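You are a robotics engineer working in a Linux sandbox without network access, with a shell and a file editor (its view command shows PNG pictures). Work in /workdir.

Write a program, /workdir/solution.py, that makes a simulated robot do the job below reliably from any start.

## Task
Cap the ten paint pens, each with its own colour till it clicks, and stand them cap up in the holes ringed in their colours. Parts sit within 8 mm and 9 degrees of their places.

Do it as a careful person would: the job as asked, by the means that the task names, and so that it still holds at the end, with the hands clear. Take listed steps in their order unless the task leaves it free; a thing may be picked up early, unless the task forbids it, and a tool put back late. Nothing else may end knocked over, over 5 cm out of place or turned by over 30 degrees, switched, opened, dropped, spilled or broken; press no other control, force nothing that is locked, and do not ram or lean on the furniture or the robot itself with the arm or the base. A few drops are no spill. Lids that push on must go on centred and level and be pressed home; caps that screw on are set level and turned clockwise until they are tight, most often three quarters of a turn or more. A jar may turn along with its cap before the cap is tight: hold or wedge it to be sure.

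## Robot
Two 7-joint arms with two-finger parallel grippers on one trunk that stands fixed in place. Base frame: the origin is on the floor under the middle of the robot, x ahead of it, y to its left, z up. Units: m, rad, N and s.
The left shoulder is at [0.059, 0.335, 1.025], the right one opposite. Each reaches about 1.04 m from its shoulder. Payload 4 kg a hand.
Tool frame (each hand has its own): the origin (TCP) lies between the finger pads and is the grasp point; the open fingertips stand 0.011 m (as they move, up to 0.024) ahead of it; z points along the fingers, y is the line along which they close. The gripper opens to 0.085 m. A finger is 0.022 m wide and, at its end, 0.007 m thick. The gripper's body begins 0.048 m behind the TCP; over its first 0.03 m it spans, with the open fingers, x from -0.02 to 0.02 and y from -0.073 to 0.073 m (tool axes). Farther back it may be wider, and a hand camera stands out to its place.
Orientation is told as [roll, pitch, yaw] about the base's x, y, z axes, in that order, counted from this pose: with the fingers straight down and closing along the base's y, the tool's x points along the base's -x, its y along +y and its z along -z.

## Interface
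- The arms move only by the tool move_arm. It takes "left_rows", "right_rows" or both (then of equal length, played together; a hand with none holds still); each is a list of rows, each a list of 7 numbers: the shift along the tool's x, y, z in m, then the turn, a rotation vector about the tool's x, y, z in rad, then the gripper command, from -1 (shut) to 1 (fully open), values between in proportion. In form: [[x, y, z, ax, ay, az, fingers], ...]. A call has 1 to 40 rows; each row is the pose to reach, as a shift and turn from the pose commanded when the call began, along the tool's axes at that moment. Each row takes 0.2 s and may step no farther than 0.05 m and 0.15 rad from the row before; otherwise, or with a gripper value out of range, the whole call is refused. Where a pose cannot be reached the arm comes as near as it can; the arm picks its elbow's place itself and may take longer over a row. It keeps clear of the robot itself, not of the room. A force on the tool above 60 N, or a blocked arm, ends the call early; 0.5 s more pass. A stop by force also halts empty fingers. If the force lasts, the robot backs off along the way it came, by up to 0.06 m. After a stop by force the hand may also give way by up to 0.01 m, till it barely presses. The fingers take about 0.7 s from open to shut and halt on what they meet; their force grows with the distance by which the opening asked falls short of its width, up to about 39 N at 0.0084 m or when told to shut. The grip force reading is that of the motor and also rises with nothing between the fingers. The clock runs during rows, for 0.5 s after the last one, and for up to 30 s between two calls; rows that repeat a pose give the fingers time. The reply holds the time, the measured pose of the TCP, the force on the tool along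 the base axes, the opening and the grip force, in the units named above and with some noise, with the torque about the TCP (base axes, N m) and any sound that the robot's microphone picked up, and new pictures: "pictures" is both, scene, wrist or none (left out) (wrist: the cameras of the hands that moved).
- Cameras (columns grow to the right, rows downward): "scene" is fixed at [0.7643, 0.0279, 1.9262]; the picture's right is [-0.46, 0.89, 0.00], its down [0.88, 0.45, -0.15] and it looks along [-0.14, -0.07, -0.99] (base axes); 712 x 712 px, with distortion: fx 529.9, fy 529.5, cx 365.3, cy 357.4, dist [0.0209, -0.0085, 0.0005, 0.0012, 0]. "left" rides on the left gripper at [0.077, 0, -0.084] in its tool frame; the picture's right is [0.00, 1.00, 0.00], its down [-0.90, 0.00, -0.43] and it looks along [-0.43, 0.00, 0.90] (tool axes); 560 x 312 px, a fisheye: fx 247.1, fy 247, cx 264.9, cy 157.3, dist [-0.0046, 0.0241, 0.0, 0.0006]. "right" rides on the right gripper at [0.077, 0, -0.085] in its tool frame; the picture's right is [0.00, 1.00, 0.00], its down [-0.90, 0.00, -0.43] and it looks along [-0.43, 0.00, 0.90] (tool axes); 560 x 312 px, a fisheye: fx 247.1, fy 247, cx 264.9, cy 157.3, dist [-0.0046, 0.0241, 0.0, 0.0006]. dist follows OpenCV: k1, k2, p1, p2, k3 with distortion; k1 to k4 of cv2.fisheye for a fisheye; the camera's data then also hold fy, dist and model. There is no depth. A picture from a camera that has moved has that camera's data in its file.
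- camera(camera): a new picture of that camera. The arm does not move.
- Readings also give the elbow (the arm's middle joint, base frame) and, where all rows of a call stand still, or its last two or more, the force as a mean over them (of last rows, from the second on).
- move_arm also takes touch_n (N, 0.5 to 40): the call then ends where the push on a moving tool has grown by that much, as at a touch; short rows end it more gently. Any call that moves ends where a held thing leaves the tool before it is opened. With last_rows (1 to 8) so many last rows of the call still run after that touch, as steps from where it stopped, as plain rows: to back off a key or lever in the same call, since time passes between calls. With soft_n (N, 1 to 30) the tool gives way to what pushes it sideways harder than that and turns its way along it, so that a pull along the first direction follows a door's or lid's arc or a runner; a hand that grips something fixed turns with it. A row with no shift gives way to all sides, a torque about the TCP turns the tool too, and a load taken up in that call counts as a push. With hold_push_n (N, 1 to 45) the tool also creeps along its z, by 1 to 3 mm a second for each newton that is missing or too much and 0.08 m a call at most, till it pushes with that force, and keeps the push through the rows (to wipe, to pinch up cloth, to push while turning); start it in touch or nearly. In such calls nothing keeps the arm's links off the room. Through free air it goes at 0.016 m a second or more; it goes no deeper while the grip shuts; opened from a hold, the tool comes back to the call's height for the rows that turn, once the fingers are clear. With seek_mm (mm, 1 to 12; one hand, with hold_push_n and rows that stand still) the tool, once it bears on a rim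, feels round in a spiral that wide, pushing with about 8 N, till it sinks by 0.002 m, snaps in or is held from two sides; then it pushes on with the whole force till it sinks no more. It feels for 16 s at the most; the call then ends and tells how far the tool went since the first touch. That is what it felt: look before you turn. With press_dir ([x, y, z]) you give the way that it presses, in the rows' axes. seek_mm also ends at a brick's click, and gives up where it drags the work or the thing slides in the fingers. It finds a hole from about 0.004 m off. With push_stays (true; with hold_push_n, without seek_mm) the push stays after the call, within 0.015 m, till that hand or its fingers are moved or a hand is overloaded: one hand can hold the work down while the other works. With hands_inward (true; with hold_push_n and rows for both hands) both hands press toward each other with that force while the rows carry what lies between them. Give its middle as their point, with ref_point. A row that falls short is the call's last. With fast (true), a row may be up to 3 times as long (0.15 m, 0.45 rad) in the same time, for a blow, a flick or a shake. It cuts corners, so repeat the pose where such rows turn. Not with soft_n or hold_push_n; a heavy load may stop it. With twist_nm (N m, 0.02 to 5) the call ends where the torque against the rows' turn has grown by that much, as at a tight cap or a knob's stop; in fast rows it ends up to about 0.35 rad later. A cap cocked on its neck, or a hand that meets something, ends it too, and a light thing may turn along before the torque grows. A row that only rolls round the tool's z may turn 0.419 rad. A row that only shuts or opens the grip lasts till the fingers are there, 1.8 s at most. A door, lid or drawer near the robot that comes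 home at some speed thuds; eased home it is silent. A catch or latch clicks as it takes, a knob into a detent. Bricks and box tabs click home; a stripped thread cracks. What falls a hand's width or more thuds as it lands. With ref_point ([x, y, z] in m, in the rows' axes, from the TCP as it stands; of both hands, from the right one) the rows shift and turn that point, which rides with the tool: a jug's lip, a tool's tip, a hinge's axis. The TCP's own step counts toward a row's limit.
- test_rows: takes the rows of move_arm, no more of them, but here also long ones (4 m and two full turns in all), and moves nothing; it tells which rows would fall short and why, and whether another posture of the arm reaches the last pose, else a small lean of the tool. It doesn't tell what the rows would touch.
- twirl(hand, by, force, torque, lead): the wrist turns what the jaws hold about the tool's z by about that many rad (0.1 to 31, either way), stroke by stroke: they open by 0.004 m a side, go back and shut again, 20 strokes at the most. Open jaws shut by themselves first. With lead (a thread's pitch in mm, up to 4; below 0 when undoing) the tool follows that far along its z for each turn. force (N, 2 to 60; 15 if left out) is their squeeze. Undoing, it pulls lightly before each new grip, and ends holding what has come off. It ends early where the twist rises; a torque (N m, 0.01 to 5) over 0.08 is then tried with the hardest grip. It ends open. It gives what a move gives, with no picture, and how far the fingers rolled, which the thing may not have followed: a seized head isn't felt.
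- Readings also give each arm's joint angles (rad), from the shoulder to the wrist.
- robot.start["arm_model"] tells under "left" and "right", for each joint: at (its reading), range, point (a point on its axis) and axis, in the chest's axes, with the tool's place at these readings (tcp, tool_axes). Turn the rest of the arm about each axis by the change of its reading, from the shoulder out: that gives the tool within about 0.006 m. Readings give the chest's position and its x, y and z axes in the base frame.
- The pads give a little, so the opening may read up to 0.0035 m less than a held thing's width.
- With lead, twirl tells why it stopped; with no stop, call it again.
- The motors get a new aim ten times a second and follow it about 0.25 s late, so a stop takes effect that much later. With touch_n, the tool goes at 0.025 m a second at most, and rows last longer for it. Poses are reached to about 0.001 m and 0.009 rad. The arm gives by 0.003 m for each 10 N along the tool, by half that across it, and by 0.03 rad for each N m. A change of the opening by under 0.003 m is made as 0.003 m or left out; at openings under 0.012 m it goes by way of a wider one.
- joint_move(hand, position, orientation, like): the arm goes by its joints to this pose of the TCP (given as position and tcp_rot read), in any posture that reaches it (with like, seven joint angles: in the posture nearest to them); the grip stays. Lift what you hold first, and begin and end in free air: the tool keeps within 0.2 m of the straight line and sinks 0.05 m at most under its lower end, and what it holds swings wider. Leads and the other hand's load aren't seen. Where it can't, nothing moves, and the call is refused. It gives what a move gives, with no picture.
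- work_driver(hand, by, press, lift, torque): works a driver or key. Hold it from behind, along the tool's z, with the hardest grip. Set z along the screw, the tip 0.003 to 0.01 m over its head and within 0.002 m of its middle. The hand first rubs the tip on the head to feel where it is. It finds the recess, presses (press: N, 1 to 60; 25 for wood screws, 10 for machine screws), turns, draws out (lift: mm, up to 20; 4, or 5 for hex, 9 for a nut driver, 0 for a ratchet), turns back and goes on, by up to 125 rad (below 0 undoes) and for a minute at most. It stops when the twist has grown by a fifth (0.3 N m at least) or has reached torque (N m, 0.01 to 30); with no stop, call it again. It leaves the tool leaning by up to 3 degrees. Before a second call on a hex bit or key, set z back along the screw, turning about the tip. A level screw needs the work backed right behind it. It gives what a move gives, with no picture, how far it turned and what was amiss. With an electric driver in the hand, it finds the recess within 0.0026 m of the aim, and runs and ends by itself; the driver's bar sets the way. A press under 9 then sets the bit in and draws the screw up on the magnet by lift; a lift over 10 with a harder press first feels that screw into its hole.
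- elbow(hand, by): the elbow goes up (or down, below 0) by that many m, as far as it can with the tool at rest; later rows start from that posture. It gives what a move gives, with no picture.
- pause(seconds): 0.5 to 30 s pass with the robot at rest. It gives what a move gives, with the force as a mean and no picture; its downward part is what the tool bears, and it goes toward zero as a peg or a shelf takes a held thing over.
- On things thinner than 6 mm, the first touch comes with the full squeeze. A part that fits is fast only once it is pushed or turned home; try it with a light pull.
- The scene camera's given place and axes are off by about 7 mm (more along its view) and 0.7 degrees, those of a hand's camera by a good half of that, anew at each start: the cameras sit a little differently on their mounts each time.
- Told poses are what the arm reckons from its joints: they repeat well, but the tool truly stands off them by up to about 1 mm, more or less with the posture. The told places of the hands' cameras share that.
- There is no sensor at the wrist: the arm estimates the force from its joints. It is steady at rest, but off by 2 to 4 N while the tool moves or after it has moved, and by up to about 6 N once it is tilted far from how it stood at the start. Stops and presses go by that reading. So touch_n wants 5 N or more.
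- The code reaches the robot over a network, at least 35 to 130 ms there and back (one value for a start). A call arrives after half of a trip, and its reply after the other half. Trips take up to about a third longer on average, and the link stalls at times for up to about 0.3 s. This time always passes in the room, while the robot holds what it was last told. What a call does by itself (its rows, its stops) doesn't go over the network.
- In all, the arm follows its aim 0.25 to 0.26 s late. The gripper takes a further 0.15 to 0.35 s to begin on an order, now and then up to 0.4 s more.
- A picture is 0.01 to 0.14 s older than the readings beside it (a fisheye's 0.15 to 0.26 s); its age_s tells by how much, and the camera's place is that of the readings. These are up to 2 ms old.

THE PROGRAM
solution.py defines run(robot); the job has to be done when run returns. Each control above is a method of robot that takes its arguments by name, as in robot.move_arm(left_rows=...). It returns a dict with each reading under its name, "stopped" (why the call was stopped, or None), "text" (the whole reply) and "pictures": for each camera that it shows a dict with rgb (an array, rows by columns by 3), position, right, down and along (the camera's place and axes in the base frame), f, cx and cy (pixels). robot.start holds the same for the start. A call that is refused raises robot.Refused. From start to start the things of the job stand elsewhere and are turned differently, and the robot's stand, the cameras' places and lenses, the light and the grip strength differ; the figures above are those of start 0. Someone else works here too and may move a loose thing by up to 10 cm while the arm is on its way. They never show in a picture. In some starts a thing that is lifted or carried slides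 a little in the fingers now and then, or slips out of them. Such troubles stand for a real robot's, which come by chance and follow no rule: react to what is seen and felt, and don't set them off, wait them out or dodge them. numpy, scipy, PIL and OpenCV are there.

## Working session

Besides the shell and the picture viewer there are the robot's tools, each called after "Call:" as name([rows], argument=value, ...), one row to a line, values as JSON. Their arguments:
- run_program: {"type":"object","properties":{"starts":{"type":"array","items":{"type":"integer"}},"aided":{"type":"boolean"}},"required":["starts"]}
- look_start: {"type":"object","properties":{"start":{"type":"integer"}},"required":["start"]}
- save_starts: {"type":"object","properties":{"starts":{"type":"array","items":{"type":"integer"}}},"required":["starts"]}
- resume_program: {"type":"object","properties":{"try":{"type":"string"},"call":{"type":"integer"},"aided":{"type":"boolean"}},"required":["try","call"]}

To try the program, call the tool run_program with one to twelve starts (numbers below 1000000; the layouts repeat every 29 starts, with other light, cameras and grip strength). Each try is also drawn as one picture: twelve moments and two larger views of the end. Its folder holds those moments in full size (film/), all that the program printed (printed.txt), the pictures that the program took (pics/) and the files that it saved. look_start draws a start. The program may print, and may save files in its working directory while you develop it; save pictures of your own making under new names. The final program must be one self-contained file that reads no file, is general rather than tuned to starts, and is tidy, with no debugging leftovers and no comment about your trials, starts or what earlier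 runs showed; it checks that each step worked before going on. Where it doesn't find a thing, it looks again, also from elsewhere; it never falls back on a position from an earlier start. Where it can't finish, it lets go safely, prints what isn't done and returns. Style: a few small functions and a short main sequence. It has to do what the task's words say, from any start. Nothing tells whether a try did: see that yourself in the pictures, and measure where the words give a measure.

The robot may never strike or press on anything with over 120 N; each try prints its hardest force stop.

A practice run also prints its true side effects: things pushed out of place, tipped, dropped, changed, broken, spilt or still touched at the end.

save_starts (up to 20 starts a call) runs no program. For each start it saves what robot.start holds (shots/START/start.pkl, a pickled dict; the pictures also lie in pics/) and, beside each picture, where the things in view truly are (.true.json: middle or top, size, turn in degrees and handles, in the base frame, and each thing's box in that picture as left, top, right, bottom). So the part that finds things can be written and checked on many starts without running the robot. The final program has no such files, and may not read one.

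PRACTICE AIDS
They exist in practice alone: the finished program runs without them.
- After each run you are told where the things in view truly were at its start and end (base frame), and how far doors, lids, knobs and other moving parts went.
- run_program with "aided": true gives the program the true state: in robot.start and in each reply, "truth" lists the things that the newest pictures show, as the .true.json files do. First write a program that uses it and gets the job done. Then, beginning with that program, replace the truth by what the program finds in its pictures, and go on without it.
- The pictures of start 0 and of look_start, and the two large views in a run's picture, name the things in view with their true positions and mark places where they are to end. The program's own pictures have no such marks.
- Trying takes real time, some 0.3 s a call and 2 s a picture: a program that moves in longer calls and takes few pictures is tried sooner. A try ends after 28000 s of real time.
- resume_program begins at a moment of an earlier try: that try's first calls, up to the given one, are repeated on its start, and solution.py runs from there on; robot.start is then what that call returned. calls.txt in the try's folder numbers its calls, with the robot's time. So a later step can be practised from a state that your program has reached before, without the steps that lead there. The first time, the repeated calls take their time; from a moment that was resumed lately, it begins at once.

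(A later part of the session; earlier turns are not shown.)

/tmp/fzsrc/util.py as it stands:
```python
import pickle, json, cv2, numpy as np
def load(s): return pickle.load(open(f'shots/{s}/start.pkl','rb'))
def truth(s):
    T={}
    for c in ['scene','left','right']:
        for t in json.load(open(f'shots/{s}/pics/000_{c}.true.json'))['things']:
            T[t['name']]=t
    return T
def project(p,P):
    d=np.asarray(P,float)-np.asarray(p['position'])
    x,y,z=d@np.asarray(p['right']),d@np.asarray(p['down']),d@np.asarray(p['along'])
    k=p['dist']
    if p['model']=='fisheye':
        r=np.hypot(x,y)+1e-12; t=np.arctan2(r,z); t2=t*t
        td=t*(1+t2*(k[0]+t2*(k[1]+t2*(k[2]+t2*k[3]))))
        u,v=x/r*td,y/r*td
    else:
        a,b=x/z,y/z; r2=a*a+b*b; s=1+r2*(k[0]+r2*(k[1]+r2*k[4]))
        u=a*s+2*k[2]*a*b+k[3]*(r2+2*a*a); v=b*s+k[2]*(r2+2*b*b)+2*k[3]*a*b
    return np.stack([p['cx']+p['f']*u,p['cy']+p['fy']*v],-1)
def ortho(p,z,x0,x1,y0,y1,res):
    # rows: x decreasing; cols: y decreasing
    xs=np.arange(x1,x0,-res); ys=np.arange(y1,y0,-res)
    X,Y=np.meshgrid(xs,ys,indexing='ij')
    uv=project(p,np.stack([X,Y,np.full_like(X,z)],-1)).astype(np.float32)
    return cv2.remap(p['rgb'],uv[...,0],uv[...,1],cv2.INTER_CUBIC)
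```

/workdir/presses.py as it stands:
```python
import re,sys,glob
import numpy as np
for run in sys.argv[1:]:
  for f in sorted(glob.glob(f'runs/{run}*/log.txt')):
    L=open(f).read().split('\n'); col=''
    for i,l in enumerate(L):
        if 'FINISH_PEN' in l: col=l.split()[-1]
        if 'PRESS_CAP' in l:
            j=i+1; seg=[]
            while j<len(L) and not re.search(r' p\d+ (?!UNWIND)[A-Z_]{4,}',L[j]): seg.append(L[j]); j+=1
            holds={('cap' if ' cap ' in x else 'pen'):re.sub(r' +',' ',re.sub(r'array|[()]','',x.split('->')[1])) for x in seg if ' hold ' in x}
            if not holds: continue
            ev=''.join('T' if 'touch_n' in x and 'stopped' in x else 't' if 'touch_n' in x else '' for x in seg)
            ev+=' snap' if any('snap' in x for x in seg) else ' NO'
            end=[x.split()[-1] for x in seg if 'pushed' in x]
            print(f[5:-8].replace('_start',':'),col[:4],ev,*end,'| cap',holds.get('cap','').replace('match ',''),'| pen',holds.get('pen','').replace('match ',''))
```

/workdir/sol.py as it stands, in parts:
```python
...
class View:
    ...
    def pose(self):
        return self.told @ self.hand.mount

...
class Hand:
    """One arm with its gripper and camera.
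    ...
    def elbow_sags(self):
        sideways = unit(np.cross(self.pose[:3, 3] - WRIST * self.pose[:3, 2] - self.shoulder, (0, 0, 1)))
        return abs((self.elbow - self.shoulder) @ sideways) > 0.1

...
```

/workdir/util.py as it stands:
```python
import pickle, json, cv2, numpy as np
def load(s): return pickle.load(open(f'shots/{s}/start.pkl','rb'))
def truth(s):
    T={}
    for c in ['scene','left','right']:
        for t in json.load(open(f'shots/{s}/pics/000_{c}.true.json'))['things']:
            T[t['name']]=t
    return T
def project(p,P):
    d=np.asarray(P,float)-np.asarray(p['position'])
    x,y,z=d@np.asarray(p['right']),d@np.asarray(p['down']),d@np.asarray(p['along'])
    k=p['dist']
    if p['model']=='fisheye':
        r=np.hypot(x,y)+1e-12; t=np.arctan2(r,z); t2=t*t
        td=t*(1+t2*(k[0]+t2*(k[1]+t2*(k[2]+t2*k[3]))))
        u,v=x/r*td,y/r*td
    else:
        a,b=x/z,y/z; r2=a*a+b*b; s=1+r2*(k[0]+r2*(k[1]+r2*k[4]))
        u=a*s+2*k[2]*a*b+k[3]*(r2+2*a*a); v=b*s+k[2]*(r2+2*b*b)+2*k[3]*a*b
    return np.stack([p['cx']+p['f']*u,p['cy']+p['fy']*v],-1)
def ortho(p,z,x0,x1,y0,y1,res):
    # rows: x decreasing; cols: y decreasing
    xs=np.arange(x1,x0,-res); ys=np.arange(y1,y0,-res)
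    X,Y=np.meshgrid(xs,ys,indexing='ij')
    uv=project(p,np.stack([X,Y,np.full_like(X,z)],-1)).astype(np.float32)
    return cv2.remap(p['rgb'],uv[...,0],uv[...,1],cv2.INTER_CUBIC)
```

Call:
run_program(starts=[124,128], aided=true)

```text
start 124: the program ran to its end; ended at 819 s after 554 calls; force stops 0; side effects: none; picture: runs/026_start124/film.png
truly, at the start (base frame, m): pen stand middle [0.628, -0.065, 0.781], turned 20.0 degrees; red paint pen middle [0.623, 0.255, 0.781], turned -90.0 degrees; orange paint pen middle [0.623, -0.221, 0.781], turned -90.0 degrees; yellow paint pen middle [0.623, 0.323, 0.781], turned -90.0 degrees; green paint pen middle [0.623, 0.187, 0.781], turned -90.0 degrees; teal paint pen middle [0.623, -0.289, 0.781], turned -90.0 degrees; blue paint pen middle [0.623, -0.255, 0.781], turned -90.0 degrees; purple paint pen middle [0.623, 0.289, 0.781], turned -90.0 degrees; pink paint pen middle [0.623, -0.187, 0.781], turned -90.0 degrees; brown paint pen middle [0.623, -0.323, 0.781], turned -90.0 degrees; black paint pen middle [0.623, 0.221, 0.781], turned -90.0 degrees; red pen cap middle [0.561, -0.363, 0.786], turned -90.0 degrees; orange pen cap middle [0.727, -0.319, 0.768], turned -4.0 degrees; yellow pen cap middle [0.609, 0.409, 0.774], turned 78.0 degrees; green pen cap middle [0.752, -0.189, 0.768], turned 178.0 degrees; teal pen cap middle [0.526, 0.353, 0.768], turned -1.0 degrees
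truly, at the end (base frame, m): pen stand middle [0.628, -0.065, 0.781], turned 20.0 degrees; red paint pen middle [0.544, -0.07, 0.834], turned -163.0 degrees; orange paint pen middle [0.588, -0.055, 0.834], turned -89.0 degrees; yellow paint pen middle [0.631, -0.039, 0.834], turned -4.0 degrees; green paint pen middle [0.675, -0.024, 0.834], turned -131.0 degrees; teal paint pen middle [0.718, -0.009, 0.834], turned -40.0 degrees; blue paint pen middle [0.539, -0.122, 0.834], turned -18.0 degrees; purple paint pen middle [0.581, -0.106, 0.834], turned -106.0 degrees; pink paint pen middle [0.625, -0.09, 0.834], turned -13.0 degrees; brown paint pen middle [0.667, -0.075, 0.834], turned -152.0 degrees; black paint pen middle [0.713, -0.06, 0.834], turned -41.0 degrees; red pen cap middle [0.544, -0.07, 0.885], turned -61.0 degrees; orange pen cap middle [0.588, -0.055, 0.885], turned 168.0 degrees; yellow pen cap middle [0.631, -0.039, 0.885], turned 87.0 degrees; green pen cap middle [0.675, -0.024, 0.885], turned 136.0 degrees; teal pen cap middle [0.718, -0.009, 0.885], turned 174.0 degrees
All ten pens are capped and stand in their holes.

start 128: the program ran to its end; ended at 948 s after 666 calls; force stops 0; side effects: none; picture: runs/026_start128/film.png
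truly, at the start (base frame, m): pen stand middle [0.655, 0.076, 0.783], turned -175.0 degrees; red paint pen middle [0.623, 0.285, 0.781], turned -90.0 degrees; orange paint pen middle [0.623, -0.171, 0.781], turned -90.0 degrees; yellow paint pen middle [0.623, 0.353, 0.781], turned -90.0 degrees; green paint pen middle [0.623, 0.217, 0.781], turned -90.0 degrees; teal paint pen middle [0.623, -0.239, 0.781], turned -90.0 degrees; blue paint pen middle [0.623, -0.205, 0.781], turned -90.0 degrees; purple paint pen middle [0.623, 0.319, 0.781], turned -90.0 degrees; pink paint pen middle [0.623, -0.137, 0.781], turned -90.0 degrees; brown paint pen middle [0.623, -0.273, 0.781], turned -90.0 degrees; black paint pen middle [0.623, 0.251, 0.781], turned -90.0 degrees; red pen cap middle [0.577, -0.399, 0.768], turned -100.0 degrees; orange pen cap middle [0.724, -0.271, 0.768], turned -179.0 degrees; yellow pen cap middle [0.635, 0.485, 0.768], turned 117.0 degrees; green pen cap middle [0.625, -0.313, 0.786], turned -90.0 degrees; teal pen cap middle [0.561, 0.393, 0.786], turned -90.0 degrees
truly, at the end (base frame, m): pen stand middle [0.655, 0.076, 0.783], turned -175.0 degrees; red paint pen middle [0.737, 0.059, 0.837], turned -143.0 degrees; orange paint pen middle [0.691, 0.056, 0.836], turned -131.0 degrees; yellow paint pen middle [0.645, 0.053, 0.835], turned -171.0 degrees; green paint pen middle [0.6, 0.049, 0.835], turned -128.0 degrees; teal paint pen middle [0.554, 0.044, 0.834], turned -25.0 degrees; blue paint pen middle [0.756, 0.107, 0.837], turned -52.0 degrees; purple paint pen middle [0.71, 0.104, 0.836], turned -33.0 degrees; pink paint pen middle [0.664, 0.099, 0.836], turned -52.0 degrees; brown paint pen middle [0.618, 0.097, 0.835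], turned -102.0 degrees; black paint pen middle [0.572, 0.092, 0.834], turned -87.0 degrees; red pen cap middle [0.736, 0.059, 0.887], turned -113.0 degrees; orange pen cap middle [0.69, 0.056, 0.887], turned -27.0 degrees; yellow pen cap middle [0.644, 0.053, 0.886], turned 27.0 degrees; green pen cap middle [0.599, 0.049, 0.886], turned -36.0 degrees; teal pen cap middle [0.553, 0.044, 0.885], turned -127.0 degrees
Setback: the left hand cannot reach its goal
Setback: the left hand cannot reach its goal
Setback: the left hand cannot reach its goal
Setback: the left hand cannot reach its goal
Setback: the left hand did not get to its goal (out of reach)
Setback: the left hand cannot reach its goal
All ten pens are capped and stand in their holes.
```

```bash
cd /workdir; python3 presses.py 026; grep -n -E "SETBACK|UNWIND|SHORT|STAND_PEN|PUT_DOWN|FINISH|JOINT" runs/026_start128/log.txt | cut -c1-300 | head -70
```

```text
026:124 pink T snap -1.4 | cap  [-1.2 19.6 6.7] 0.90 true None | pen  [12. 15.6 0.2] 0.70 true [14.9, 15.3, -0.1], 75, 75
026:124 oran T snap -4.4 | cap  [ 0. 18.4 -0.2] 0.93 true [ 2. , 18.5, -0.3], 90, 90 | pen  [12.1 19.8 -7.6] 0.66 true [13.7, 19.2, -0.4], 86, 86
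026:124 gree T snap -3.6 | cap  [ -0.7 20.2 -178.2] 0.92 true [ 0.6, 19.7, 0.2], 90, 91 | pen  [13.2 15.7 0.6] 0.58 true [13.1, 15.6, 0.1], 90, 90
026:124 red T snap -3.0 | cap  [ 1.9 21.5 88.4] 0.47 true [ 2.7, 23.5, 0.8], 45, 45 | pen  [12.5 17. 1.2] 0.61 true [13.2, 15.6, -0.1], 45, 45
026:124 brow TTT snap -22.7 | cap  [ 1.6 23.3 80. ] 0.63 true None | pen  [ 9.3 26.9 -35.4] 0.55 true [10. , 24.7, 0.3], 60, 59
026:124 blue T snap -7.5 | cap  [-1.4 27.1 85.7] 0.66 true None | pen  [10.9 12.9 -0.5] 0.70 true [13.6, 14.4, 0.4], 45, 45
026:124 teal T snap -2.8 | cap  [ -0.7 19.4 -179.7] 0.87 true [-0.8, 18.1, 0. ], 90, 90 | pen  [13.2 15. -0.5] 0.74 true [13.5, 14.8, 0.1], 90, 90
026:124 yell T snap -1.4 | cap  [-4.9 22.3 3.1] 0.92 true [-4.6, 20.7, 0.3], 105, 103 | pen  [ 11.3 25.4 -33.5] 0.62 true [12.5, 26.2, -0.1], 105, 105
026:124 blac T snap -2.4 | cap  [-1.3 18.9 0.5] 0.79 true None | pen  [ 11.1 20.8 -18.3] 0.53 true [13.7, 20.9, -0.3], 90, 90
026:124 purp T snap -6.1 | cap  [ 0.3 21.2 177.2] 0.88 true None | pen  [13.5 15.5 -0.6] 0.53 true [13.7, 15. , 0.5], 105, 105
026:128 gree T snap -4.5 | cap  [ 0.7 23.5 87.1] 0.59 true [ 0.3, 23.9, 0.5], 45, 44 | pen  [11.4 15.5 0.9] 0.51 true [12.4, 14.8, 0.1], 45, 44
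026:128 teal T snap -10.2 | cap  [-0.7 26.2 86.4] 0.60 true [-0.2, 24. , 0.3], 45, 44 | pen  [11.6 16. 0. ] 0.67 true [13.2, 16.3, 0.8], 45, 45
026:128 yell T snap -4.4 | cap  [-0.7 19.3 0.7] 0.98 true [-0.7, 18.4, 0. ], 75, 75 | pen  [-5.8 15.4 -0.4] 0.64 true [-3.9, 15.7, 0.6], 75, 75
026:128 blue T snap -4.7 | cap  [-0.5 19.2 0.3] 0.99 true None | pen  [11.9 16.3 1.7] 0.64 true [13.6, 16.1, 0.1], 75, 75
026:128 red T snap -3.3 | cap  [ 0. 19.1 -178.4] 0.91 true [-0. , 18.7, -0.2], 90, 91 | pen  [11.2 16.1 1. ] 0.58 true [12.5, 15.3, -0. ], 90, 90
026:128 pink T snap -4.1 | cap  [ -0.2 19.7 -179. ] 0.77 true None | pen  [11. 15.7 -0.2] 0.74 true [12. , 16. , 0.2], 90, 90
026:128 purp T snap -2.4 | cap  [-1.1 19.5 1.3] 0.91 true None | pen  [ 10.1 23.4 -22.3] 0.58 true [11.8, 24.2, -0.2], 105, 105
026:128 brow T snap -4.0 | cap  [ 3.8 21.7 175.6] 0.75 true None | pen  [ 10.7 21.3 -21.5] 0.72 true [11.9, 21.8, -0.1], 75, 74
026:128 blac TT snap -13.9 | cap  [ -11.7 18.6 -178.5] 0.68 true None | pen  [ 9. 24.6 -20.6] 0.73 true [ 8.7, 23.7, -0. ], 120, 120
026:128 oran T snap -8.6 | cap  [ -0.4 18.8 -179.8] 0.98 true [ 0.2, 18.1, 0.9], 120, 120 | pen  [11.8 18.1 -9.3] 0.50 true [11.9, 17.4, -0.3], 120, 119
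37:  133   44.2 c29 p12 FINISH_PEN green
82:  287  134.2 c69 p21 STAND_PEN right
91:  319  146.6 c79 p25 FINISH_PEN teal
134:  432  200.9 c117 p34 STAND_PEN left
136:  437  202.5 c119 p34   SHORT left hand would fall short: row 10, 11 (row 10: joint 1 at its end (1 is at the shoulder); short by 0.013 m and 0.14 rad; another posture of the arm reaches the last pose)
137:  437  202.5 c120 p34   SHORT left hand would fall short: row 12, 13, 14, 15 (row 12: joint 1 at its end (1 is at the shoulder); short by 0.007 m and 0.0 rad; another posture of the arm reaches the last pose)
138:  438  202.5 c121 p34   SHORT left hand would fall short: row 15, 16, 17 (row 15: joint 1 at its end (1 is at the shoulder); short by 0.037 m and 0.0 rad; another posture of the arm reaches the last pose)
139:  440  202.5 c122 p34   SHORT left hand would fall short: row 19, 20, 21 (row 19: joint 1 at its end (1 is at the shoulder); short by 0.037 m and 0.0 rad; another posture of the arm reaches the last pose)
141:  448  206.8 c123 p34 UNWIND
142:  453  208.8 c124 p34    mv JOINT_MOVE right  [-0.1  0.5  0.   0.9 -0.   1.7  0.1]
143:  454  208.8 c125 p34   SHORT left hand would fall short: row 11, 12, 13, 14, 15, 16 (row 11: joint 1 at its end (1 is at the shoulder); short by 0.045 m and 0.052 rad; another posture of the arm reaches the last pose)
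144:  455  208.8 c126 p34   SHORT left hand would fall short: row 16, 17, 18, 19 (row 16: joint 1 at its end (1 is at the shoulder); short by 0.005 m and 0.0 rad; another posture of the arm reaches the last pose)
145:  456  208.8 c127 p34   SHORT left hand would fall short: row 19, 20, 21 (row 19: joint 1 at its end (1 is at the shoulder); short by 0.035 m and 0.0 rad; another posture of the arm reaches the last pose)
146:  457  208.8 c128 p34   SHORT left hand would fall short: row 23, 24, 25 (row 23: joint 1 at its end (1 is at the shoulder); short by 0.035 m and 0.0 rad; another posture of the arm reaches the last pose)
147:  457  208.8 c128 p34 SETBACK the left hand cannot reach its goal
148:  457  208.8 c128 p34 FINISH_PEN teal
149:  457  208.8 c128 p34 STAND_PEN left
150:  458  208.8 c129 p34   SHORT left hand would fall short: row 14, 15, 16, 17, 18, 19 (row 14: joint 1 at its end (1 is at the shoulder); short by 0.019 m and 0.087 rad; another posture of the arm reaches the last pose)
151:  459  208.8 c130 p34   SHORT left hand would fall short: row 19, 20, 21, 22 (row 19: joint 1 at its end (1 is at the shoulder); short by 0.005 m and 0.0 rad; another posture of the arm reaches the last pose)
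152:  460  208.8 c131 p34   SHORT left hand would fall short: row 22, 23, 24 (row 22: joint 1 at its end (1 is at the shoulder); short by 0.035 m and 0.0 rad; another posture of the arm reaches the last pose)
153:  463  208.8 c132 p34   SHORT left hand would fall short: row 26, 27, 28 (row 26: joint 1 at its end (1 is at the shoulder); short by 0.035 m and 0.0 rad; another posture of the arm reaches the last pose) | right hand would fall short: row 13, 14, 15, 16 (row 13
155:  467  210.9 c133 p34 UNWIND
156:  470  211.8 c134 p34    mv JOINT_MOVE right  [-0.1  0.5  0.   0.9 -0.   1.7  0.1]
157:  471  211.8 c135 p34   SHORT left hand would fall short: row 14, 15, 16, 17, 18, 19 (row 14: joint 1 at its end (1 is at the shoulder); short by 0.018 m and 0.087 rad; another posture of the arm reaches the last pose)
158:  472  211.8 c136 p34   SHORT left hand would fall short: row 19, 20, 21, 22 (row 19: joint 1 at its end (1 is at the shoulder); short by 0.005 m and 0.0 rad; another posture of the arm reaches the last pose)
159:  473  211.8 c137 p34   SHORT left hand would fall short: row 22, 23, 24 (row 22: joint 1 at its end (1 is at the shoulder); short by 0.035 m and 0.0 rad; another posture of the arm reaches the last pose)
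160:  476  211.8 c138 p34   SHORT left hand would fall short: row 26, 27, 28 (row 26: joint 1 at its end (1 is at the shoulder); short by 0.035 m and 0.0 rad; another posture of the arm reaches the last pose) | right hand would fall short: row 13, 14, 15, 16 (row 13
161:  476  211.8 c138 p34 SETBACK the left hand cannot reach its goal
162:  476  211.8 c138 p34 FINISH_PEN teal
163:  476  211.8 c138 p34 STAND_PEN left
164:  477  211.8 c139 p34   SHORT left hand would fall short: row 11, 12, 13, 14, 15, 16 (row 11: joint 1 at its end (1 is at the shoulder); short by 0.045 m and 0.07 rad; another posture of the arm reaches the last pose)
165:  478  211.8 c140 p34   SHORT left hand would fall short: row 16, 17, 18, 19 (row 16: joint 1 at its end (1 is at the shoulder); short by 0.005 m and 0.0 rad; another posture of the arm reaches the last pose)
166:  479  211.8 c141 p34   SHORT left hand would fall short: row 19, 20, 21 (row 19: joint 1 at its end (1 is at the shoulder); short by 0.035 m and 0.0 rad; another posture of the arm reaches the last pose)
167:  481  211.8 c142 p34   SHORT left hand would fall short: row 23, 24, 25 (row 23: joint 1 at its end (1 is at the shoulder); short by 0.035 m and 0.0 rad; another posture of the arm reaches the last pose)
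169:  484  213.9 c143 p34 UNWIND
170:  487  214.8 c144 p34    mv JOINT_MOVE right  [-0.1  0.5  0.   0.9 -0.   1.7  0.1]
171:  488  214.8 c145 p34   SHORT left hand would fall short: row 10, 11, 12, 13, 14, 15, 16 (row 10: joint 1 at its end (1 is at the shoulder); short by 0.004 m and 0.0 rad; another posture of the arm reaches the last pose)
172:  489  214.8 c146 p34   SHORT left hand would fall short: row 16, 17, 18, 19 (row 16: joint 1 at its end (1 is at the shoulder); short by 0.006 m and 0.0 rad; another posture of the arm reaches the last pose)
173:  490  214.8 c147 p34   SHORT left hand would fall short: row 19, 20, 21 (row 19: joint 1 at its end (1 is at the shoulder); short by 0.036 m and 0.0 rad; another posture of the arm reaches the last pose)
174:  491  214.8 c148 p34   SHORT left hand would fall short: row 23, 24, 25 (row 23: joint 1 at its end (1 is at the shoulder); short by 0.036 m and 0.0 rad; another posture of the arm reaches the last pose)
175:  491  214.8 c148 p34 SETBACK the left hand cannot reach its goal
176:  491  214.8 c148 p34 FINISH_PEN teal
177:  491  214.8 c148 p34 STAND_PEN left
178:  492  214.8 c149 p34   SHORT left hand would fall short: row 11, 12, 13 (row 11: joint 1 at its end (1 is at the shoulder); short by 0.01 m and 0.035 rad; another posture of the arm reaches the last pose)
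179:  493  214.8 c150 p34   SHORT left hand would fall short: row 13, 14, 15, 16 (row 13: joint 1 at its end (1 is at the shoulder); short by 0.005 m and 0.0 rad; another posture of the arm reaches the last pose)
180:  495  214.8 c151 p34   SHORT left hand would fall short: row 16, 17, 18 (row 16: joint 1 at its end (1 is at the shoulder); short by 0.036 m and 0.0 rad; another posture of the arm reaches the last pose)
181:  496  214.8 c152 p34   SHORT left hand would fall short: row 20, 21, 22 (row 20: joint 1 at its end (1 is at the shoulder); short by 0.036 m and 0.0 rad; another posture of the arm reaches the last pose)
183:  499  216.9 c153 p34 UNWIND
184:  502  217.8 c154 p34    mv JOINT_MOVE right  [-0.1  0.5  0.   0.9 -0.   1.7  0.1]
185:  504  217.8 c155 p34   SHORT left hand would fall short: row 11, 12, 13 (row 11: joint 1 at its end (1 is at the shoulder); short by 0.011 m and 0.035 rad; another posture of the arm reaches the last pose)
186:  505  217.8 c156 p34   SHORT left hand would fall short: row 13, 14, 15, 16 (row 13: joint 1 at its end (1 is at the shoulder); short by 0.007 m and 0.0 rad; another posture of the arm reaches the last pose)
187:  507  217.8 c157 p34   SHORT left hand would fall short: row 16, 17, 18 (row 16: joint 1 at its end (1 is at the shoulder); short by 0.037 m and 0.0 rad; another posture of the arm reaches the last pose)
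188:  508  217.8 c158 p34   SHORT left hand would fall short: row 20, 21, 22 (row 20: joint 1 at its end (1 is at the shoulder); short by 0.037 m and 0.0 rad; another posture of the arm reaches the last pose)
189:  508  217.8 c158 p34 SETBACK the left hand cannot reach its goal
190:  508  217.8 c158 p34 PUT_DOWN left
207:  563  245.5 c176 p36 FINISH_PEN yellow
259:  708  308.8 c223 p47 STAND_PEN left
268:  740  321.5 c233 p51 FINISH_PEN blue
310:  861  373.9 c270 p60 STAND_PEN left
315:  878  380.1 c275 p62 SETBACK the left hand did not get to its goal (out of reach)
316:  878  380.1 c275 p62 FINISH_PEN blue
317:  878  380.1 c275 p62 STAND_PEN left
327:  914  391.9 c286 p66 FINISH_PEN red
370: 1060  452.9 c324 p75 STAND_PEN right
380: 1099  467.0 c335 p79 FINISH_PEN pink
400: 1151  489.7 c352 p83 PUT_DOWN left
439: 1296  547.8 c388 p90 STAND_PEN left
441: 1305  551.1 c390 p90   SHORT left hand would fall short: row 10, 11 (row 10: joint 1 at its end (1 is at the shoulder); short by 0.001 m and 0.052 rad; another posture of the arm reaches the last pose)
442: 1306  551.1 c391 p90   SHORT left hand would fall short: row 13, 14, 15 (row 13: joint 1 at its end (1 is at the shoulder); short by 0.016 m and 0.0 rad; another posture of the arm reaches the last pose)
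443: 1307  551.1 c392 p90   SHORT left hand would fall short: row 15, 16, 17 (row 15: joint 1 at its end (1 is at the shoulder); short by 0.016 m and 0.0 rad; another posture of the arm reaches the last pose)
```

```bash
cd /workdir; sed -n '1,36p;120,142p' runs/026_start128/log.txt | grep -v "  find" | sed -E 's/stopped in row [0-9]+ \((left|right) hand\): the force on the tool changed by as much as was asked; the commanded pose now lies on the row.s line, as far along as the tool got/TOUCH/' | cut -c1-250; grep ELBOW runs/026_start128/log.txt | cut -c1-120 | head -50; python3 - <<'EOF'
import util,numpy as np
np.set_printoptions(precision=2,suppress=True)
s=util.load(0); print(s['arm_model']['left']['range'])
EOF
```

```text
    0    0.0 c0 p0 SURVEY
    3    2.2 c1 p0    mv ELBOW left  [ 2.2 -0.1  1.8  1.6  0.1  1.5  2.8]
   12    9.1 c3 p0    mv 27    l* p[418.1 380.1 994.8] w30.4 F[ 0.6  0.  -0.6] q[ 2.   2.2 -0.7  0.9  0.9] r* p[ 418.6 -380.   995.1] w30.0 F[-0.6  0.4 -0.5] q[ 0.5  2.1 -0.1  0.7  0.2]
   23   11.6 c6 p2    mv ELBOW left  [ 2.1  0.1  2.4  2.2 -0.3  0.7  0.5]
   27   14.9 c8 p2    mv 10    l* p[518.2 179.7 993.9] w30.4 F[ 1.3  0.3 -0.8] q[ 2.2  1.8  0.6  0.9 -0.9] r* p[ 517.9 -180.3  994.8] w30.0 F[ 0.5 -0.7  0.5] q[ 0.3  1.8  0.1  0.8 -0.4]
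   34   17.9 c12 p4    mv 10    l* p[629. 360. 995.] w30.4 F[ 0.4 -0.8  0.6] q[ 2.2  1.6  0.6  0.9 -0.4] r* p[ 628.3 -360.1  994.8] w30.0 F[-0.9 -0.1  0. ] q[ 0.3  1.6 -0.2  0.8  0.2]
   47   23.6 c15 p6    mv ELBOW left  [ 2.7 -0.5  2.7  1.6  0.2  0.8 -0.1]
   53   26.8 c17 p6    mv 13    l* p[626.2 155.2 903.8] w30.4 F[ 0.7 -0.2 -0.8] q[ 2.3  1.6 -0.1  0.6 -0.2] r* p[628.1   4.9 904.3] w30.0 F[ 1.2 -0.9 -1.2] q[-0.1  1.5 -0.8  0.6  0. ]
   61   29.3 c20 p8    mv ELBOW left  [ 2.9 -0.7  2.8  1.6 -0.7  0.7  0.2]
   67   33.1 c22 p8    mv 16    l* p[611.  199.3 942.8] w30.4 F[ 0.7 -0.1 -0.8] q[ 2.2  1.7 -0.1  0.7  1.4] r* p[610.9 -40.6 942.7] w30.0 F[ 1.9  0.8 -1.3] q[-0.6  1.6 -0.5  0.5  1.4]
   73   35.7 c25 p10    mv ELBOW left  [ 2.8 -0.6  2.9  1.7 -0.8  0.9  1.9]
   84   44.2 c27 p10    mv 39    l* p[627.5 155.5 904.4] w30.4 F[ 0.4 -0.5  0. ] q[ 2.9  1.6 -0.7  0.8 -3.1] r* p[626.7   4.7 904.7] w30.0 F[ 1.  -0.4  0. ] q[-0.8  1.5  0.1  0.5  2.3]
  132   44.2 c29 p12 mounts [array([  0.8,  -3.4,  -3.9, -10.6,   4.6,   1.5]), array([ 1.4, -0.7,  1.6, -1.1,  1.4, -9.4])]
  395  183.2 c104 p32   pushed None end -10.2
  397  184.6 c105 p32    mv 1    l* p[ 658.6   31.2 1053.7] w31.5 F[ 0.8  0.4 -0.1] q[ 2.1  1.3  0.1  0.9 -0.2]
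  400  185.8 c106 p32    mv 3    l* p[ 645.8   80.2 1101.8] w31.5 F[ 0.2  0.8 -1.2] q[ 2.   1.3  0.1  1.  -0.2]
  400  185.8 c106 p32 HAND_OVER right 
  404  188.0 c107 p32    mv ELBOW left  [ 2.9 -0.6  2.6  1.2 -0.5  1.1  0.2]
  408  190.1 c108 p32    mv ELBOW right  [-0.   0.7 -0.3  1.4 -0.8  0.8  1.9]
  413  192.7 c110 p32    mv 8    l* p[ 663.6  146.9 1022. ] w44.7 F[ 0.5  0.8 -0.6] q[ 2.4  1.4 -0.6  1.   0.5] r* p[ 664.4  -35.5 1017.2] w14.7 F[ 1.1 -1.  -1. ] q[-0.1  1.3 -0.5  0.9  1.7]
  417  192.7 c112 p34   hold right capped pen [11.6 16.   0. ] -> [12.4 15.6  0.2] match 0.74 true (array([13.1, 15.9,  0.5]), 60, 60)
  417  192.7 c112 p34   meet cost 0.5 roll 270 [-0. 72. 90.] pen [ 666.5  -16.7 1010.8  100.2   30.4]
  421  195.4 c113 p34    mv 6    l* p[ 649.3   78.3 1068.2] w44.7 F[ 1.4  0.6 -0.5] q[ 2.4  1.4 -0.6  1.   0.4]
  424  196.5 c114 p34    mv 2    l* p[ 655.9   44.4 1046.9] w44.7 F[ 0.8  0.2 -0.2] q[ 2.4  1.4 -0.6  0.9  0.4]
  427  198.4 c115 p34    mv 1    l* p[ 655.7   44.7 1046.8] w16.8 F[ 1.1  0.1 -1.2] q[ 2.4  1.4 -0.6  0.9  0.4]
  430  199.7 c116 p34    mv 1    r* p[ 665.   -34.9 1017.4] w32.3 F[ 1.4 -0.4 -0.4] q[-0.1  1.3 -0.5  0.9  1.7]
  432  200.9 c117 p34    mv 3    r* p[ 647.   -71.8 1075.2] w32.3 F[ 2.2 -0.1 -1.3] q[-0.1  1.3 -0.5  1.   1.6]
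  432  200.9 c117 p34 STAND_PEN left
  436  202.5 c118 p34    mv ELBOW left  [ 2.9 -0.7  2.8  1.4 -0.9  1.   0.6]
  437  202.5 c119 p34   SHORT left hand would fall short: row 10, 11 (row 10: joint 1 at its end (1 is at the shoulder); short by 0.013 m and 0.14 rad; another posture of the arm reaches the last pose)
  437  202.5 c120 p34   SHORT left hand would fall short: row 12, 13, 14, 15 (row 12: joint 1 at its end (1 is at the shoulder); short by 0.007 m and 0.0 rad; another posture of the arm reaches the last pose)
  438  202.5 c121 p34   SHORT left hand would fall short: row 15, 16, 17 (row 15: joint 1 at its end (1 is at the shoulder); short by 0.037 m and 0.0 rad; another posture of the arm reaches the last pose)
  440  202.5 c122 p34   SHORT left hand would fall short: row 19, 20, 21 (row 19: joint 1 at its end (1 is at the shoulder); short by 0.037 m and 0.0 rad; another posture of the arm reaches the last pose)
  448  206.8 c123 p34    mv 17    l* p[ 580.4  379.5 1120.6] w16.8 F[-0.5 -1.5  0.3] q[ 2.5  0.9  0.3  1.7 -0.1] r* p[ 580.  -379.5 1121. ] w32.3 F[0.9 0.1 0.1] q[ 0.5  0.9 -0.2  1.7  0.3]
  448  206.8 c123 p34 UNWIND
  453  208.8 c124 p34    mv JOINT_MOVE right  [-0.1  0.5  0.   0.9 -0.   1.7  0.1]
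    3    2.2 c1 p0    mv ELBOW left  [ 2.2 -0.1  1.8  1.6  0.1  1.5  2.8]
   23   11.6 c6 p2    mv ELBOW left  [ 2.1  0.1  2.4  2.2 -0.3  0.7  0.5]
   47   23.6 c15 p6    mv ELBOW left  [ 2.7 -0.5  2.7  1.6  0.2  0.8 -0.1]
   61   29.3 c20 p8    mv ELBOW left  [ 2.9 -0.7  2.8  1.6 -0.7  0.7  0.2]
   73   35.7 c25 p10    mv ELBOW left  [ 2.8 -0.6  2.9  1.7 -0.8  0.9  1.9]
  158   76.9 c30 p12    mv ELBOW right  [ 0.2  0.7 -0.2  1.5 -0.7  0.6  2.9]
  185   92.6 c39 p14    mv ELBOW left  [ 3.1 -0.8  2.7  1.3  0.4  1.1 -0.4]
  212  103.6 c49 p17    mv ELBOW left  [ 2.8 -0.7  2.9  1.5  0.2  0.8  0.1]
  217  105.7 c50 p17    mv ELBOW right  [ 0.1  0.7  0.1  1.3 -0.   1.1  0. ]
  263  123.8 c60 p19    mv ELBOW left  [ 2.9 -0.7  2.6  1.4 -0.5  0.8  1.8]
  324  150.5 c80 p25    mv ELBOW left  [ 2.6 -0.4  2.7  1.8 -0.8  0.9  1.9]
  404  188.0 c107 p32    mv ELBOW left  [ 2.9 -0.6  2.6  1.2 -0.5  1.1  0.2]
  408  190.1 c108 p32    mv ELBOW right  [-0.   0.7 -0.3  1.4 -0.8  0.8  1.9]
  436  202.5 c118 p34    mv ELBOW left  [ 2.9 -0.7  2.8  1.4 -0.9  1.   0.6]
  541  233.1 c168 p36    mv ELBOW left  [ 2.9 -0.7  2.6  1.1 -0.5  1.2 -0. ]
  584  257.4 c185 p38    mv ELBOW left  [ 2.6 -0.8  2.7  1.4  0.   1.1  0.2]
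  616  271.2 c195 p40    mv ELBOW left  [ 2.8 -0.7  2.7  1.3 -0.8  1.2  0.3]
  680  298.0 c214 p45    mv ELBOW left  [ 2.9 -0.7  2.7  1.2 -0.7  1.1  0.3]
  744  324.6 c234 p51    mv ELBOW left  [ 3.  -0.7  2.6  1.4  0.   0.8  0.9]
  832  362.5 c261 p58    mv ELBOW left  [ 2.9 -0.7  2.7  1.2 -0.6  1.1  0.3]
  881  381.2 c276 p62    mv ELBOW left  [ 3.1 -1.   1.7  0.9  1.4  1.5 -0.9]
  920  396.8 c287 p66    mv ELBOW left  [ 3.  -0.8  2.6  1.2  0.1  0.8  0.5]
  946  408.3 c296 p68    mv ELBOW left  [ 3.  -0.8  2.5  1.3  0.6  1.2 -0.5]
  976  419.3 c306 p71    mv ELBOW left  [ 2.9 -0.6  3.   1.5  0.   0.8  0.2]
 1064  454.9 c325 p75    mv ELBOW left  [ 3.  -0.9  2.4  0.7 -0.   1.5  0.8]
 1104  470.4 c336 p79    mv ELBOW left  [ 2.7 -0.6  2.7  1.6 -0.7  0.8  1.6]
 1156  491.8 c353 p83    mv ELBOW left  [ 3.  -0.6  3.   1.7  0.1  0.8 -0.2]
 1182  501.9 c360 p83    mv ELBOW left  [ 2.7 -0.9  2.9  1.2  0.2  1.1  0.6]
 1257  531.4 c379 p88    mv ELBOW left  [ 3.  -0.9  2.2  0.7  0.2  1.5 -0.5]
 1304  551.1 c389 p90    mv ELBOW left  [ 3.1 -0.8  3.   1.3 -1.1  1.2  0.5]
 1370  572.4 c410 p94    mv ELBOW left  [ 3.  -0.7  2.5  1.2  0.3  1.1  0.5]
 1372  574.0 c411 p94    mv ELBOW right  [-0.   0.6 -0.3  1.6 -0.8  0.7  1.6]
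 1646  663.2 c468 p105    mv ELBOW right  [-0.2  0.7 -0.3  1.3 -0.8  1.1  1.7]
 1868  733.2 c514 p118    mv ELBOW left  [-0.2  0.7 -0.3  1.3 -0.8  1.1  1.4]
 2242  861.3 c603 p142    mv ELBOW right  [ 0.   0.8  0.4  1.3 -0.3  1.1 -0.8]
 2374  903.8 c632 p150    mv ELBOW left  [-0.4  0.6 -0.4  1.5 -0.7  0.9  1.7]
[[-3.05433, 3.05433], [-2.19911, 2.19911], [-3.05433, 3.05433], [0.03491, 2.53073], [-3.05433, 3.05433], [-2.04204, 2.04204], [-3.05433, 3.05433]]
```

```bash
cd /workdir; for d in runs/0{13,14,15,16,17,20,24,26}_*; do [ -f $d/log.txt ] && python3 - $d <<'EOF'
import re,sys
d=sys.argv[1]; n=0; tot=0; first=None
for l in open(d+'/log.txt'):
    for m in re.finditer(r'([lr])\* p\[[^\]]*\] w\S+ F\[[^\]]*\] q\[\s*(\S+)',l):
        tot+=1
        if abs(float(m[2]))>1.9:
            n+=1; first=first or l.split()[2]
if n: print(d,n,tot,first,sum('SETBACK' in l for l in open(d+'/log.txt')))
EOF
done; ls runs/0{13,14,15,16,17,20,24,26}_* -d | wc -l; grep -c "" /dev/null; grep -n -E "JOINT_MOVE|UNWIND" runs/026_start128/log.txt | cut -c1-120
```

```text
runs/013_start12 1 692 c918 188
runs/026_start128 113 422 c3 6
58
0
141:  448  206.8 c123 p34 UNWIND
142:  453  208.8 c124 p34    mv JOINT_MOVE right  [-0.1  0.5  0.   0.9 -0.   1.7  0.1]
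155:  467  210.9 c133 p34 UNWIND
156:  470  211.8 c134 p34    mv JOINT_MOVE right  [-0.1  0.5  0.   0.9 -0.   1.7  0.1]
169:  484  213.9 c143 p34 UNWIND
170:  487  214.8 c144 p34    mv JOINT_MOVE right  [-0.1  0.5  0.   0.9 -0.   1.7  0.1]
183:  499  216.9 c153 p34 UNWIND
184:  502  217.8 c154 p34    mv JOINT_MOVE right  [-0.1  0.5  0.   0.9 -0.   1.7  0.1]
446: 1317  555.0 c394 p90 UNWIND
447: 1323  556.8 c395 p90    mv JOINT_MOVE right  [-0.1  0.5  0.   0.9 -0.   1.7  0.1]
480: 1407  589.7 c423 p96 UNWIND
481: 1430  597.5 c424 p96    mv JOINT_MOVE left  [-0.1  0.5  0.   0.9 -0.   1.7  0.1]
482: 1439  600.8 c425 p96    mv JOINT_MOVE right  [-0.1  0.5  0.   0.9 -0.   1.7  0.1]
```

Call:
save_starts(starts=[128])

```text
shots/128: start.pkl, pics/000_scene.true.json, pics/000_right.true.json, pics/000_left.true.json
```

```bash
cd /workdir; python3 - <<'EOF'
import util,numpy as np,glob,pickle,sol as S
np.set_printoptions(precision=2,suppress=True,linewidth=200)
rows=[]
for d in sorted(glob.glob('shots/*'),key=lambda d:int(d.split('/')[1])):
    s=pickle.load(open(d+'/start.pkl','rb'))
    for n in ('left','right'):
        h=S.Hand(n,s)
        if h.elbow_sags() or d.endswith('/128'):
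            rows.append(1); print(d,n,np.array(h.joints),'elbow-sh',h.elbow-h.shoulder,'tcp',h.pose[:3,3],h.elbow_sags())
print(len(rows),len(glob.glob('shots/*')))
EOF
cat kin.py | head -60
```

```text
shots/1 right [-0.57  0.58 -1.27  1.48  0.56  1.48  2.44] elbow-sh [ 0.19 -0.13  0.36] tcp [ 0.48 -0.25  1.05] True
shots/2 right [-0.52  0.38 -1.25  1.54  0.36  1.49  2.4 ] elbow-sh [ 0.13 -0.08  0.39] tcp [ 0.41 -0.2   1.08] True
shots/3 left [-0.51  0.51 -1.11  1.49  0.45  1.42  2.53] elbow-sh [0.17 0.1  0.37] tcp [0.48 0.25 1.04] True
shots/4 left [-0.41  0.64 -1.2   1.42  0.59  1.48  2.36] elbow-sh [0.22 0.1  0.34] tcp [0.5  0.21 1.03] True
shots/5 left [-0.74  0.47 -1.59  1.5   0.47  1.64  2.32] elbow-sh [0.13 0.13 0.38] tcp [0.4  0.23 1.12] True
shots/6 right [-0.36  0.53 -1.01  1.41  0.44  1.45  2.5 ] elbow-sh [ 0.19 -0.08  0.37] tcp [ 0.5  -0.22  1.05] True
shots/9 left [ 2.1  -0.45  1.34  1.63  0.44  1.62  2.38] elbow-sh [0.1  0.15 0.38] tcp [0.38 0.26 1.11] True
shots/13 left [-0.91  0.68 -1.65  1.62  0.68  1.58  2.39] elbow-sh [0.15 0.21 0.33] tcp [0.44 0.32 1.05] True
shots/14 left [-0.63  0.76 -1.32  1.37  0.73  1.54  2.52] elbow-sh [0.23 0.17 0.31] tcp [0.54 0.32 1.02] True
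shots/15 left [ 0.62  0.49  1.16  1.34 -0.45  1.58 -2.66] elbow-sh [ 0.17 -0.12  0.37] tcp [0.51 0.36 1.08] True
shots/16 right [-0.19  0.54 -0.82  1.4   0.39  1.38  2.5 ] elbow-sh [ 0.21 -0.04  0.36] tcp [ 0.51 -0.19  1.02] True
shots/17 left [-0.68  0.56 -1.32  1.54  0.54  1.47  2.49] elbow-sh [0.16 0.14 0.36] tcp [0.47 0.28 1.05] True
shots/18 left [-0.29  0.52 -0.93  1.4   0.42  1.42  2.51] elbow-sh [0.2  0.06 0.37] tcp [0.5  0.21 1.04] True
shots/19 left [-0.35  0.49 -0.89  1.51  0.39  1.33  2.56] elbow-sh [0.18 0.07 0.37] tcp [0.49 0.23 1.02] True
shots/19 right [-0.3   0.48 -0.87  1.41  0.36  1.42  2.57] elbow-sh [ 0.18 -0.06  0.38] tcp [ 0.5  -0.22  1.05] True
shots/22 left [-0.62  0.67 -1.41  1.52  0.66  1.51  2.35] elbow-sh [0.2  0.15 0.34] tcp [0.48 0.26 1.04] True
shots/24 left [-0.33  0.48 -0.86  1.51  0.37  1.32  2.58] elbow-sh [0.18 0.06 0.38] tcp [0.49 0.23 1.01] True
shots/27 left [-0.53  0.72 -1.27  1.41  0.68  1.5   2.44] elbow-sh [0.23 0.14 0.32] tcp [0.53 0.27 1.02] True
shots/128 left [ 2.21 -0.5   1.35  1.57  0.49  1.67  2.3 ] elbow-sh [0.12 0.15 0.37] tcp [0.39 0.24 1.12] True
shots/128 right [ 0.73  0.27 -0.01  1.37  0.    1.5   2.4 ] elbow-sh [0.08 0.08 0.41] tcp [ 0.37 -0.04  1.1 ] False
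20 30
def unit(v): return np.asarray(v,float)/np.linalg.norm(v)
def turn(axis,a): return Rot.from_rotvec(np.asarray(axis,float)*a).as_matrix()
def frame(p,R):
    T=np.eye(4);T[:3,:3]=R;T[:3,3]=p;return T
REST=np.array([0,.7,0,1.3,0,1.1,0])
class Arm:
    def __init__(s,m,chest):
        s.at,s.range,s.point,s.axis=(np.array(m[k]) for k in('at','range','point','axis'))
        s.point=s.point+chest; s.tcp=np.array(m['tcp'])+chest; s.axes=np.array(m['tool_axes']).T
        s.axis/=np.linalg.norm(s.axis,axis=1)[:,None]
    def fk(s,q):
        R=np.eye(3);t=np.zeros(3);P=[];A=[]
        for Ri,p,a in zip(Rot.from_rotvec(s.axis*(q-s.at)[:,None]).as_matrix(),s.point,s.axis):
            P.append(R@p+t);A.append(R@a)
            t=t+R@(p-Ri@p);R=R@Ri
        p=R@s.tcp+t
        return p,R@s.axes,np.vstack([np.cross(A,p-np.array(P)).T,np.array(A).T]),np.array(P)
    def ik(s,p,R):
        q=REST.copy()
        for i in range(60):
            tp,tR,J,_=s.fk(q)
            e=np.r_[p-tp,Rot.from_matrix(R@tR.T).as_rotvec()]
            pull=-(q-REST)*[0.1,0,0.3,0,0.05,0,0]; pull[6]=-np.sign(q[6])*max(0,abs(q[6])-2.4)
            Ji=J.T@np.linalg.inv(J@J.T+1e-4*np.eye(6))
            dq=Ji@e+(pull-Ji@(J@pull))*(i<50)
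            if i==0: q[6]+=e[3:]@J[3:,6]
            else: q+=dq*min(1,0.5/np.abs(dq).max())
            q[6]=(q[6]+np.pi)%(2*np.pi)-np.pi
        return q,np.linalg.norm(e)
def along(c,a,y):
    a=unit(a);y=unit(y-a*(a@y));return frame(c,np.c_[a,y,np.cross(a,y)])
```

```bash
cd /workdir; head -12 runs/013_start9/log.txt | cut -c1-220; sed -n '470,484p' runs/026_start128/log.txt | cut -c1-260; cat probe5.py | head -40; for d in runs/0{18,19,21,25}_*; do echo -n "$(basename $d):$(grep -c elbow $d/calls.txt)/$(grep -c joint_move $d/calls.txt) "; done
```

```text
    0    0.0 c0 p0 SURVEY
    3    2.0 c1 p0    mv ELBOW left  [ 2.  -0.2  1.6  1.6  0.2  1.5  2.7]
   11    8.9 c3 p0    mv 26    l* p[376.5 379.7 994.7] w30.4 F[-2.  -0.2  1.4] q[ 0.7  2.2  0.2  0.7 -0. ] r* p[ 376.5 -379.9  994.8] w30.4 F[-0.5  0.8 -0.3] q[-0.1  2.2 -0.1  0.7  0.3]
   24   12.0 c7 p2    mv 9    l* p[476.3 180.3 994.8] w30.4 F[-0.5  1.1  0.5] q[ 0.5  1.9  0.1  0.7 -0.4] r* p[ 476.6 -180.   995.8] w30.4 F[-0.5 -0.2  0.6] q[-0.5  1.9  0.4  0.8 -0.7]
   34   15.0 c11 p4    mv 9    l* p[586.4 360.  995.3] w30.4 F[-1.7  0.8 -0.3] q[ 0.5  1.7 -0.3  0.8  0.3] r* p[ 586.6 -360.6  994.5] w30.4 F[-0.5  0.7 -1.3] q[-0.4  1.7  0.2  0.8 -0.1]
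   54   22.9 c15 p6    mv 12    l* p[549.5 131.4 904.2] w30.4 F[-1.1  1.   1.8] q[ 0.1  1.9 -1.1  0.8  0.5] r* p[549.9 -19.2 905.4] w30.4 F[0.1 0.8 0.2] q[-0.7  1.8 -0.3  0.4 -0.3]
   66   25.9 c18 p8    mv ELBOW right  [ 0.3  0.6  0.   1.8 -1.1  0.6  0.3]
   72   29.8 c20 p8    mv 15    l* p[532.6 175.7 943.6] w30.4 F[-0.2  0.8  1.1] q[-0.1  1.9 -1.   0.8  2. ] r* p[532.4 -62.6 943.1] w30.4 F[-0.4  0.2  0.2] q[-0.3  1.9 -1.   0.6  1.8]
   89   34.0 c24 p10    mv 15    l* p[549.1 130.7 904.3] w30.4 F[-0.4  0.5  2.5] q[-0.6  1.9 -0.5  0.5  3. ] r* p[549.4 -19.9 904.7] w30.4 F[-1.2  0.7  0.8] q[-0.6  1.8 -0.4  0.4  2.8]
  109   34.0 c26 p12   find  stand [577.4  53.2 801.7  23.8   0.2] match 0.84 err [ 0.4  0.2 -0.3]
  109   34.0 c26 p12   find  tray [590.1 370.8 760.   -2.1   0. ] match 0.96 err None
  110   34.0 c26 p12   find  tray [ 575.9 -194.6  760.    -0.1   -0. ] match 0.76 err None
 1383  580.2 c415 p95    mv 4    r* p[595.3 307.2 816. ] w26.5 F[ 0.9 -0.3  0.2] q[ 0.9  0.7 -0.9  0.9 -0.7]
 1385  580.2 c416 p96   UNMOVED True purple pen [623.2 318.5 781.   -0.4   0. ] match 0.77 moved 1.3 err [ 0.2 -0.5 -0. ]
 1386  582.1 c417 p96    mv 1 {'touch_n': 8}   l p[654.7 420.3 999.2] w25.6 F[ 0.7  0.  -0.9] q[ 2.5  1.3  0.4  1.1 -0. ] r* p[603.  314.1 796.8] w26.5 F[-0.1 -0.5  0.2] q[ 0.9  0.6 -0.9  1.  -0.7]
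 1388  583.3 c418 p96    mv 1    r* p[602.9 314.4 797.2] w15.1 F[ 0.6 -0.9 -0.3] q[ 0.9  0.6 -0.9  1.  -0.8]
 1390  584.6 c419 p96    mv 4    r* p[580.4 298.9 870. ] w15.1 F[ 1.4 -0.5 -0.7] q[ 1.   0.7 -0.8  1.  -0.7]
 1391  584.6 c419 p96 GRASP left cap 
 1392  584.6 c420 p96   SHORT left hand would fall short: row 16, 17, 18, 19, 20, 21, 22, 23, 24, 25, 26, 27, 28 (row 16: joint 1 at its end (1 is at the shoulder); short by 0.021 m and 0.017 rad; no clear posture reaches the last pose from here; it does with 
 1394  584.6 c421 p96   SHORT left hand would fall short: row 19, 20, 21, 22, 23, 24, 25, 26, 27, 28, 29, 30 (row 19: joint 1 at its end (1 is at the shoulder); short by 0.046 m and 0.017 rad; no clear posture reaches the last pose from here; it does with the 
 1396  584.6 c422 p96   SHORT left hand would fall short: row 22, 23, 25, 26, 27, 28, 29, 30, 31, 32, 33, 34 (row 22: joint 1 at its end (1 is at the shoulder); short by 0.003 m and 0.0 rad; no clear posture reaches the last pose from here; it does with the to
 1407  589.7 c423 p96    mv 20    l* p[ 580.4  379.6 1120.8] w36.7 F[-0.5 -0.6  1.1] q[ 2.5  0.9  0.4  1.7 -0.1] r* p[ 579.9 -381.2 1117.8] w15.1 F[ 0.8 -1.2 -0.2] q[ 1.   0.9 -0.5  1.8  0.4]
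 1407  589.7 c423 p96 UNWIND
 1430  597.5 c424 p96    mv JOINT_MOVE left  [-0.1  0.5  0.   0.9 -0.   1.7  0.1]
 1439  600.8 c425 p96    mv JOINT_MOVE right  [-0.1  0.5  0.   0.9 -0.   1.7  0.1]
 1451  605.0 c427 p96    mv 18    l* p[ 504.6 -173.9  853. ] w36.7 F[-0.4 -1.   0.3] q[-0.1  0.9  0.1  1.2 -0.7] r* p[ 654.9 -419.6  900.2] w15.1 F[ 0.6 -1.  -0.6] q[-0.   1.5 -0.   0.8  0.2]
 1453  605.0 c428 p97   recheck purple cap [ 519.7 -177.9  768.5   77.6   -0. ] match 0.91 err None moved 0.9

import os
_MODE = int(os.getcwd().split('start')[-1]) % 2 if 'start' in os.getcwd() else int(os.environ.get('MODE', 0))
_Q = np.random.default_rng()
if _MODE == 0:
    _done = {}
    _cm = Job.check_mouth
    def _check(s, h):
        _cm(s, h)
        if h.hold[2, 0] < -0.9 and _done.setdefault('mouth', 0) < 2:
            _done['mouth'] += 1; say('INJECT mouth flip'); h.take(h.load, h.load.pose @ turn('y', 180))
    Job.check_mouth = _check
    _rg = Job.regrip
    def _regrip(s, pen):
        if len(s.table.stood) in (1, 6) and pen.colour not in _done:
            _done[pen.colour] = 1; s.put_down(s.rig.holder(pen)); say('INJECT reversed pen')
            pen.pose = pen.pose @ shift(x=0.0067) @ turn('z', 180); raise Setback('laid')
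        return _rg(s, pen)
    Job.regrip = _regrip
    _sg = Job.sight_grip
    def _sight(s, h, t, st):
        if _Q.random() < 0.15 and _done.setdefault('moved', 0) < 4:
            _done['moved'] += 1; a = _Q.uniform(0, 6.28); d = _Q.uniform(0.01, 0.1) * np.array([np.cos(a), np.sin(a), 0])
            t.pose = place(d + t.pose[:3, 3]) @ turn('z', _Q.uniform(-30, 30)) @ place(-t.pose[:3, 3]) @ t.pose; say('INJECT moved', t, d * 1e3)
        return _sg(s, h, t, st)
    Job.sight_grip = _sight
    _sp = Job.stand_pen
    def _stand(s, h):
        if len(s.table.stood) in (0, 4) and ('stand', len(s.table.stood)) not in _done:
            _done['stand', len(s.table.stood)] = 1; t = s.table.stand; a = _Q.uniform(0, 6.28); d = _Q.uniform(0.02, 0.1) * np.array([np.cos(a), np.sin(a), 0])
            s.table.put(t, place(d) @ t.pose @ turn('z', _Q.uniform(-15, 15))); say('INJECT moved stand', d * 1e3)
        return _sp(s, h)
    Job.stand_pen = _stand
else:
    
    _R = np.random.default_rng()
    _move_arm = Spy.move_arm
    def _inject(s, **k):
        j = _S['job']
        for h in j.rig.hands:
018_start100:10/0 018_start101:5/0 018_start102:7/0 018_start103:9/0 018_start104:12/0 018_start105:15/0 018_start106:9/0 018_start107:15/0 019_start108:10/0 019_start109:10/0 019_start110:10/0 019_start111:10/0 019_start112:7/0 019_start113:18/0 019_start114:13/0 019_start115:7/0 021_start116:5/0 021_start117:16/0 021_start118:6/0 021_start119:14/0 021_start120:10/0 021_start121:11/0 021_start122:14/0 021_start123:14/0 025_start124:8/0 025_start125:13/0 025_start126:9/0 025_start127:11/0 025_start128:30/8 025_start129:13/0 025_start130:8/0 025_start131:9/0 
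```

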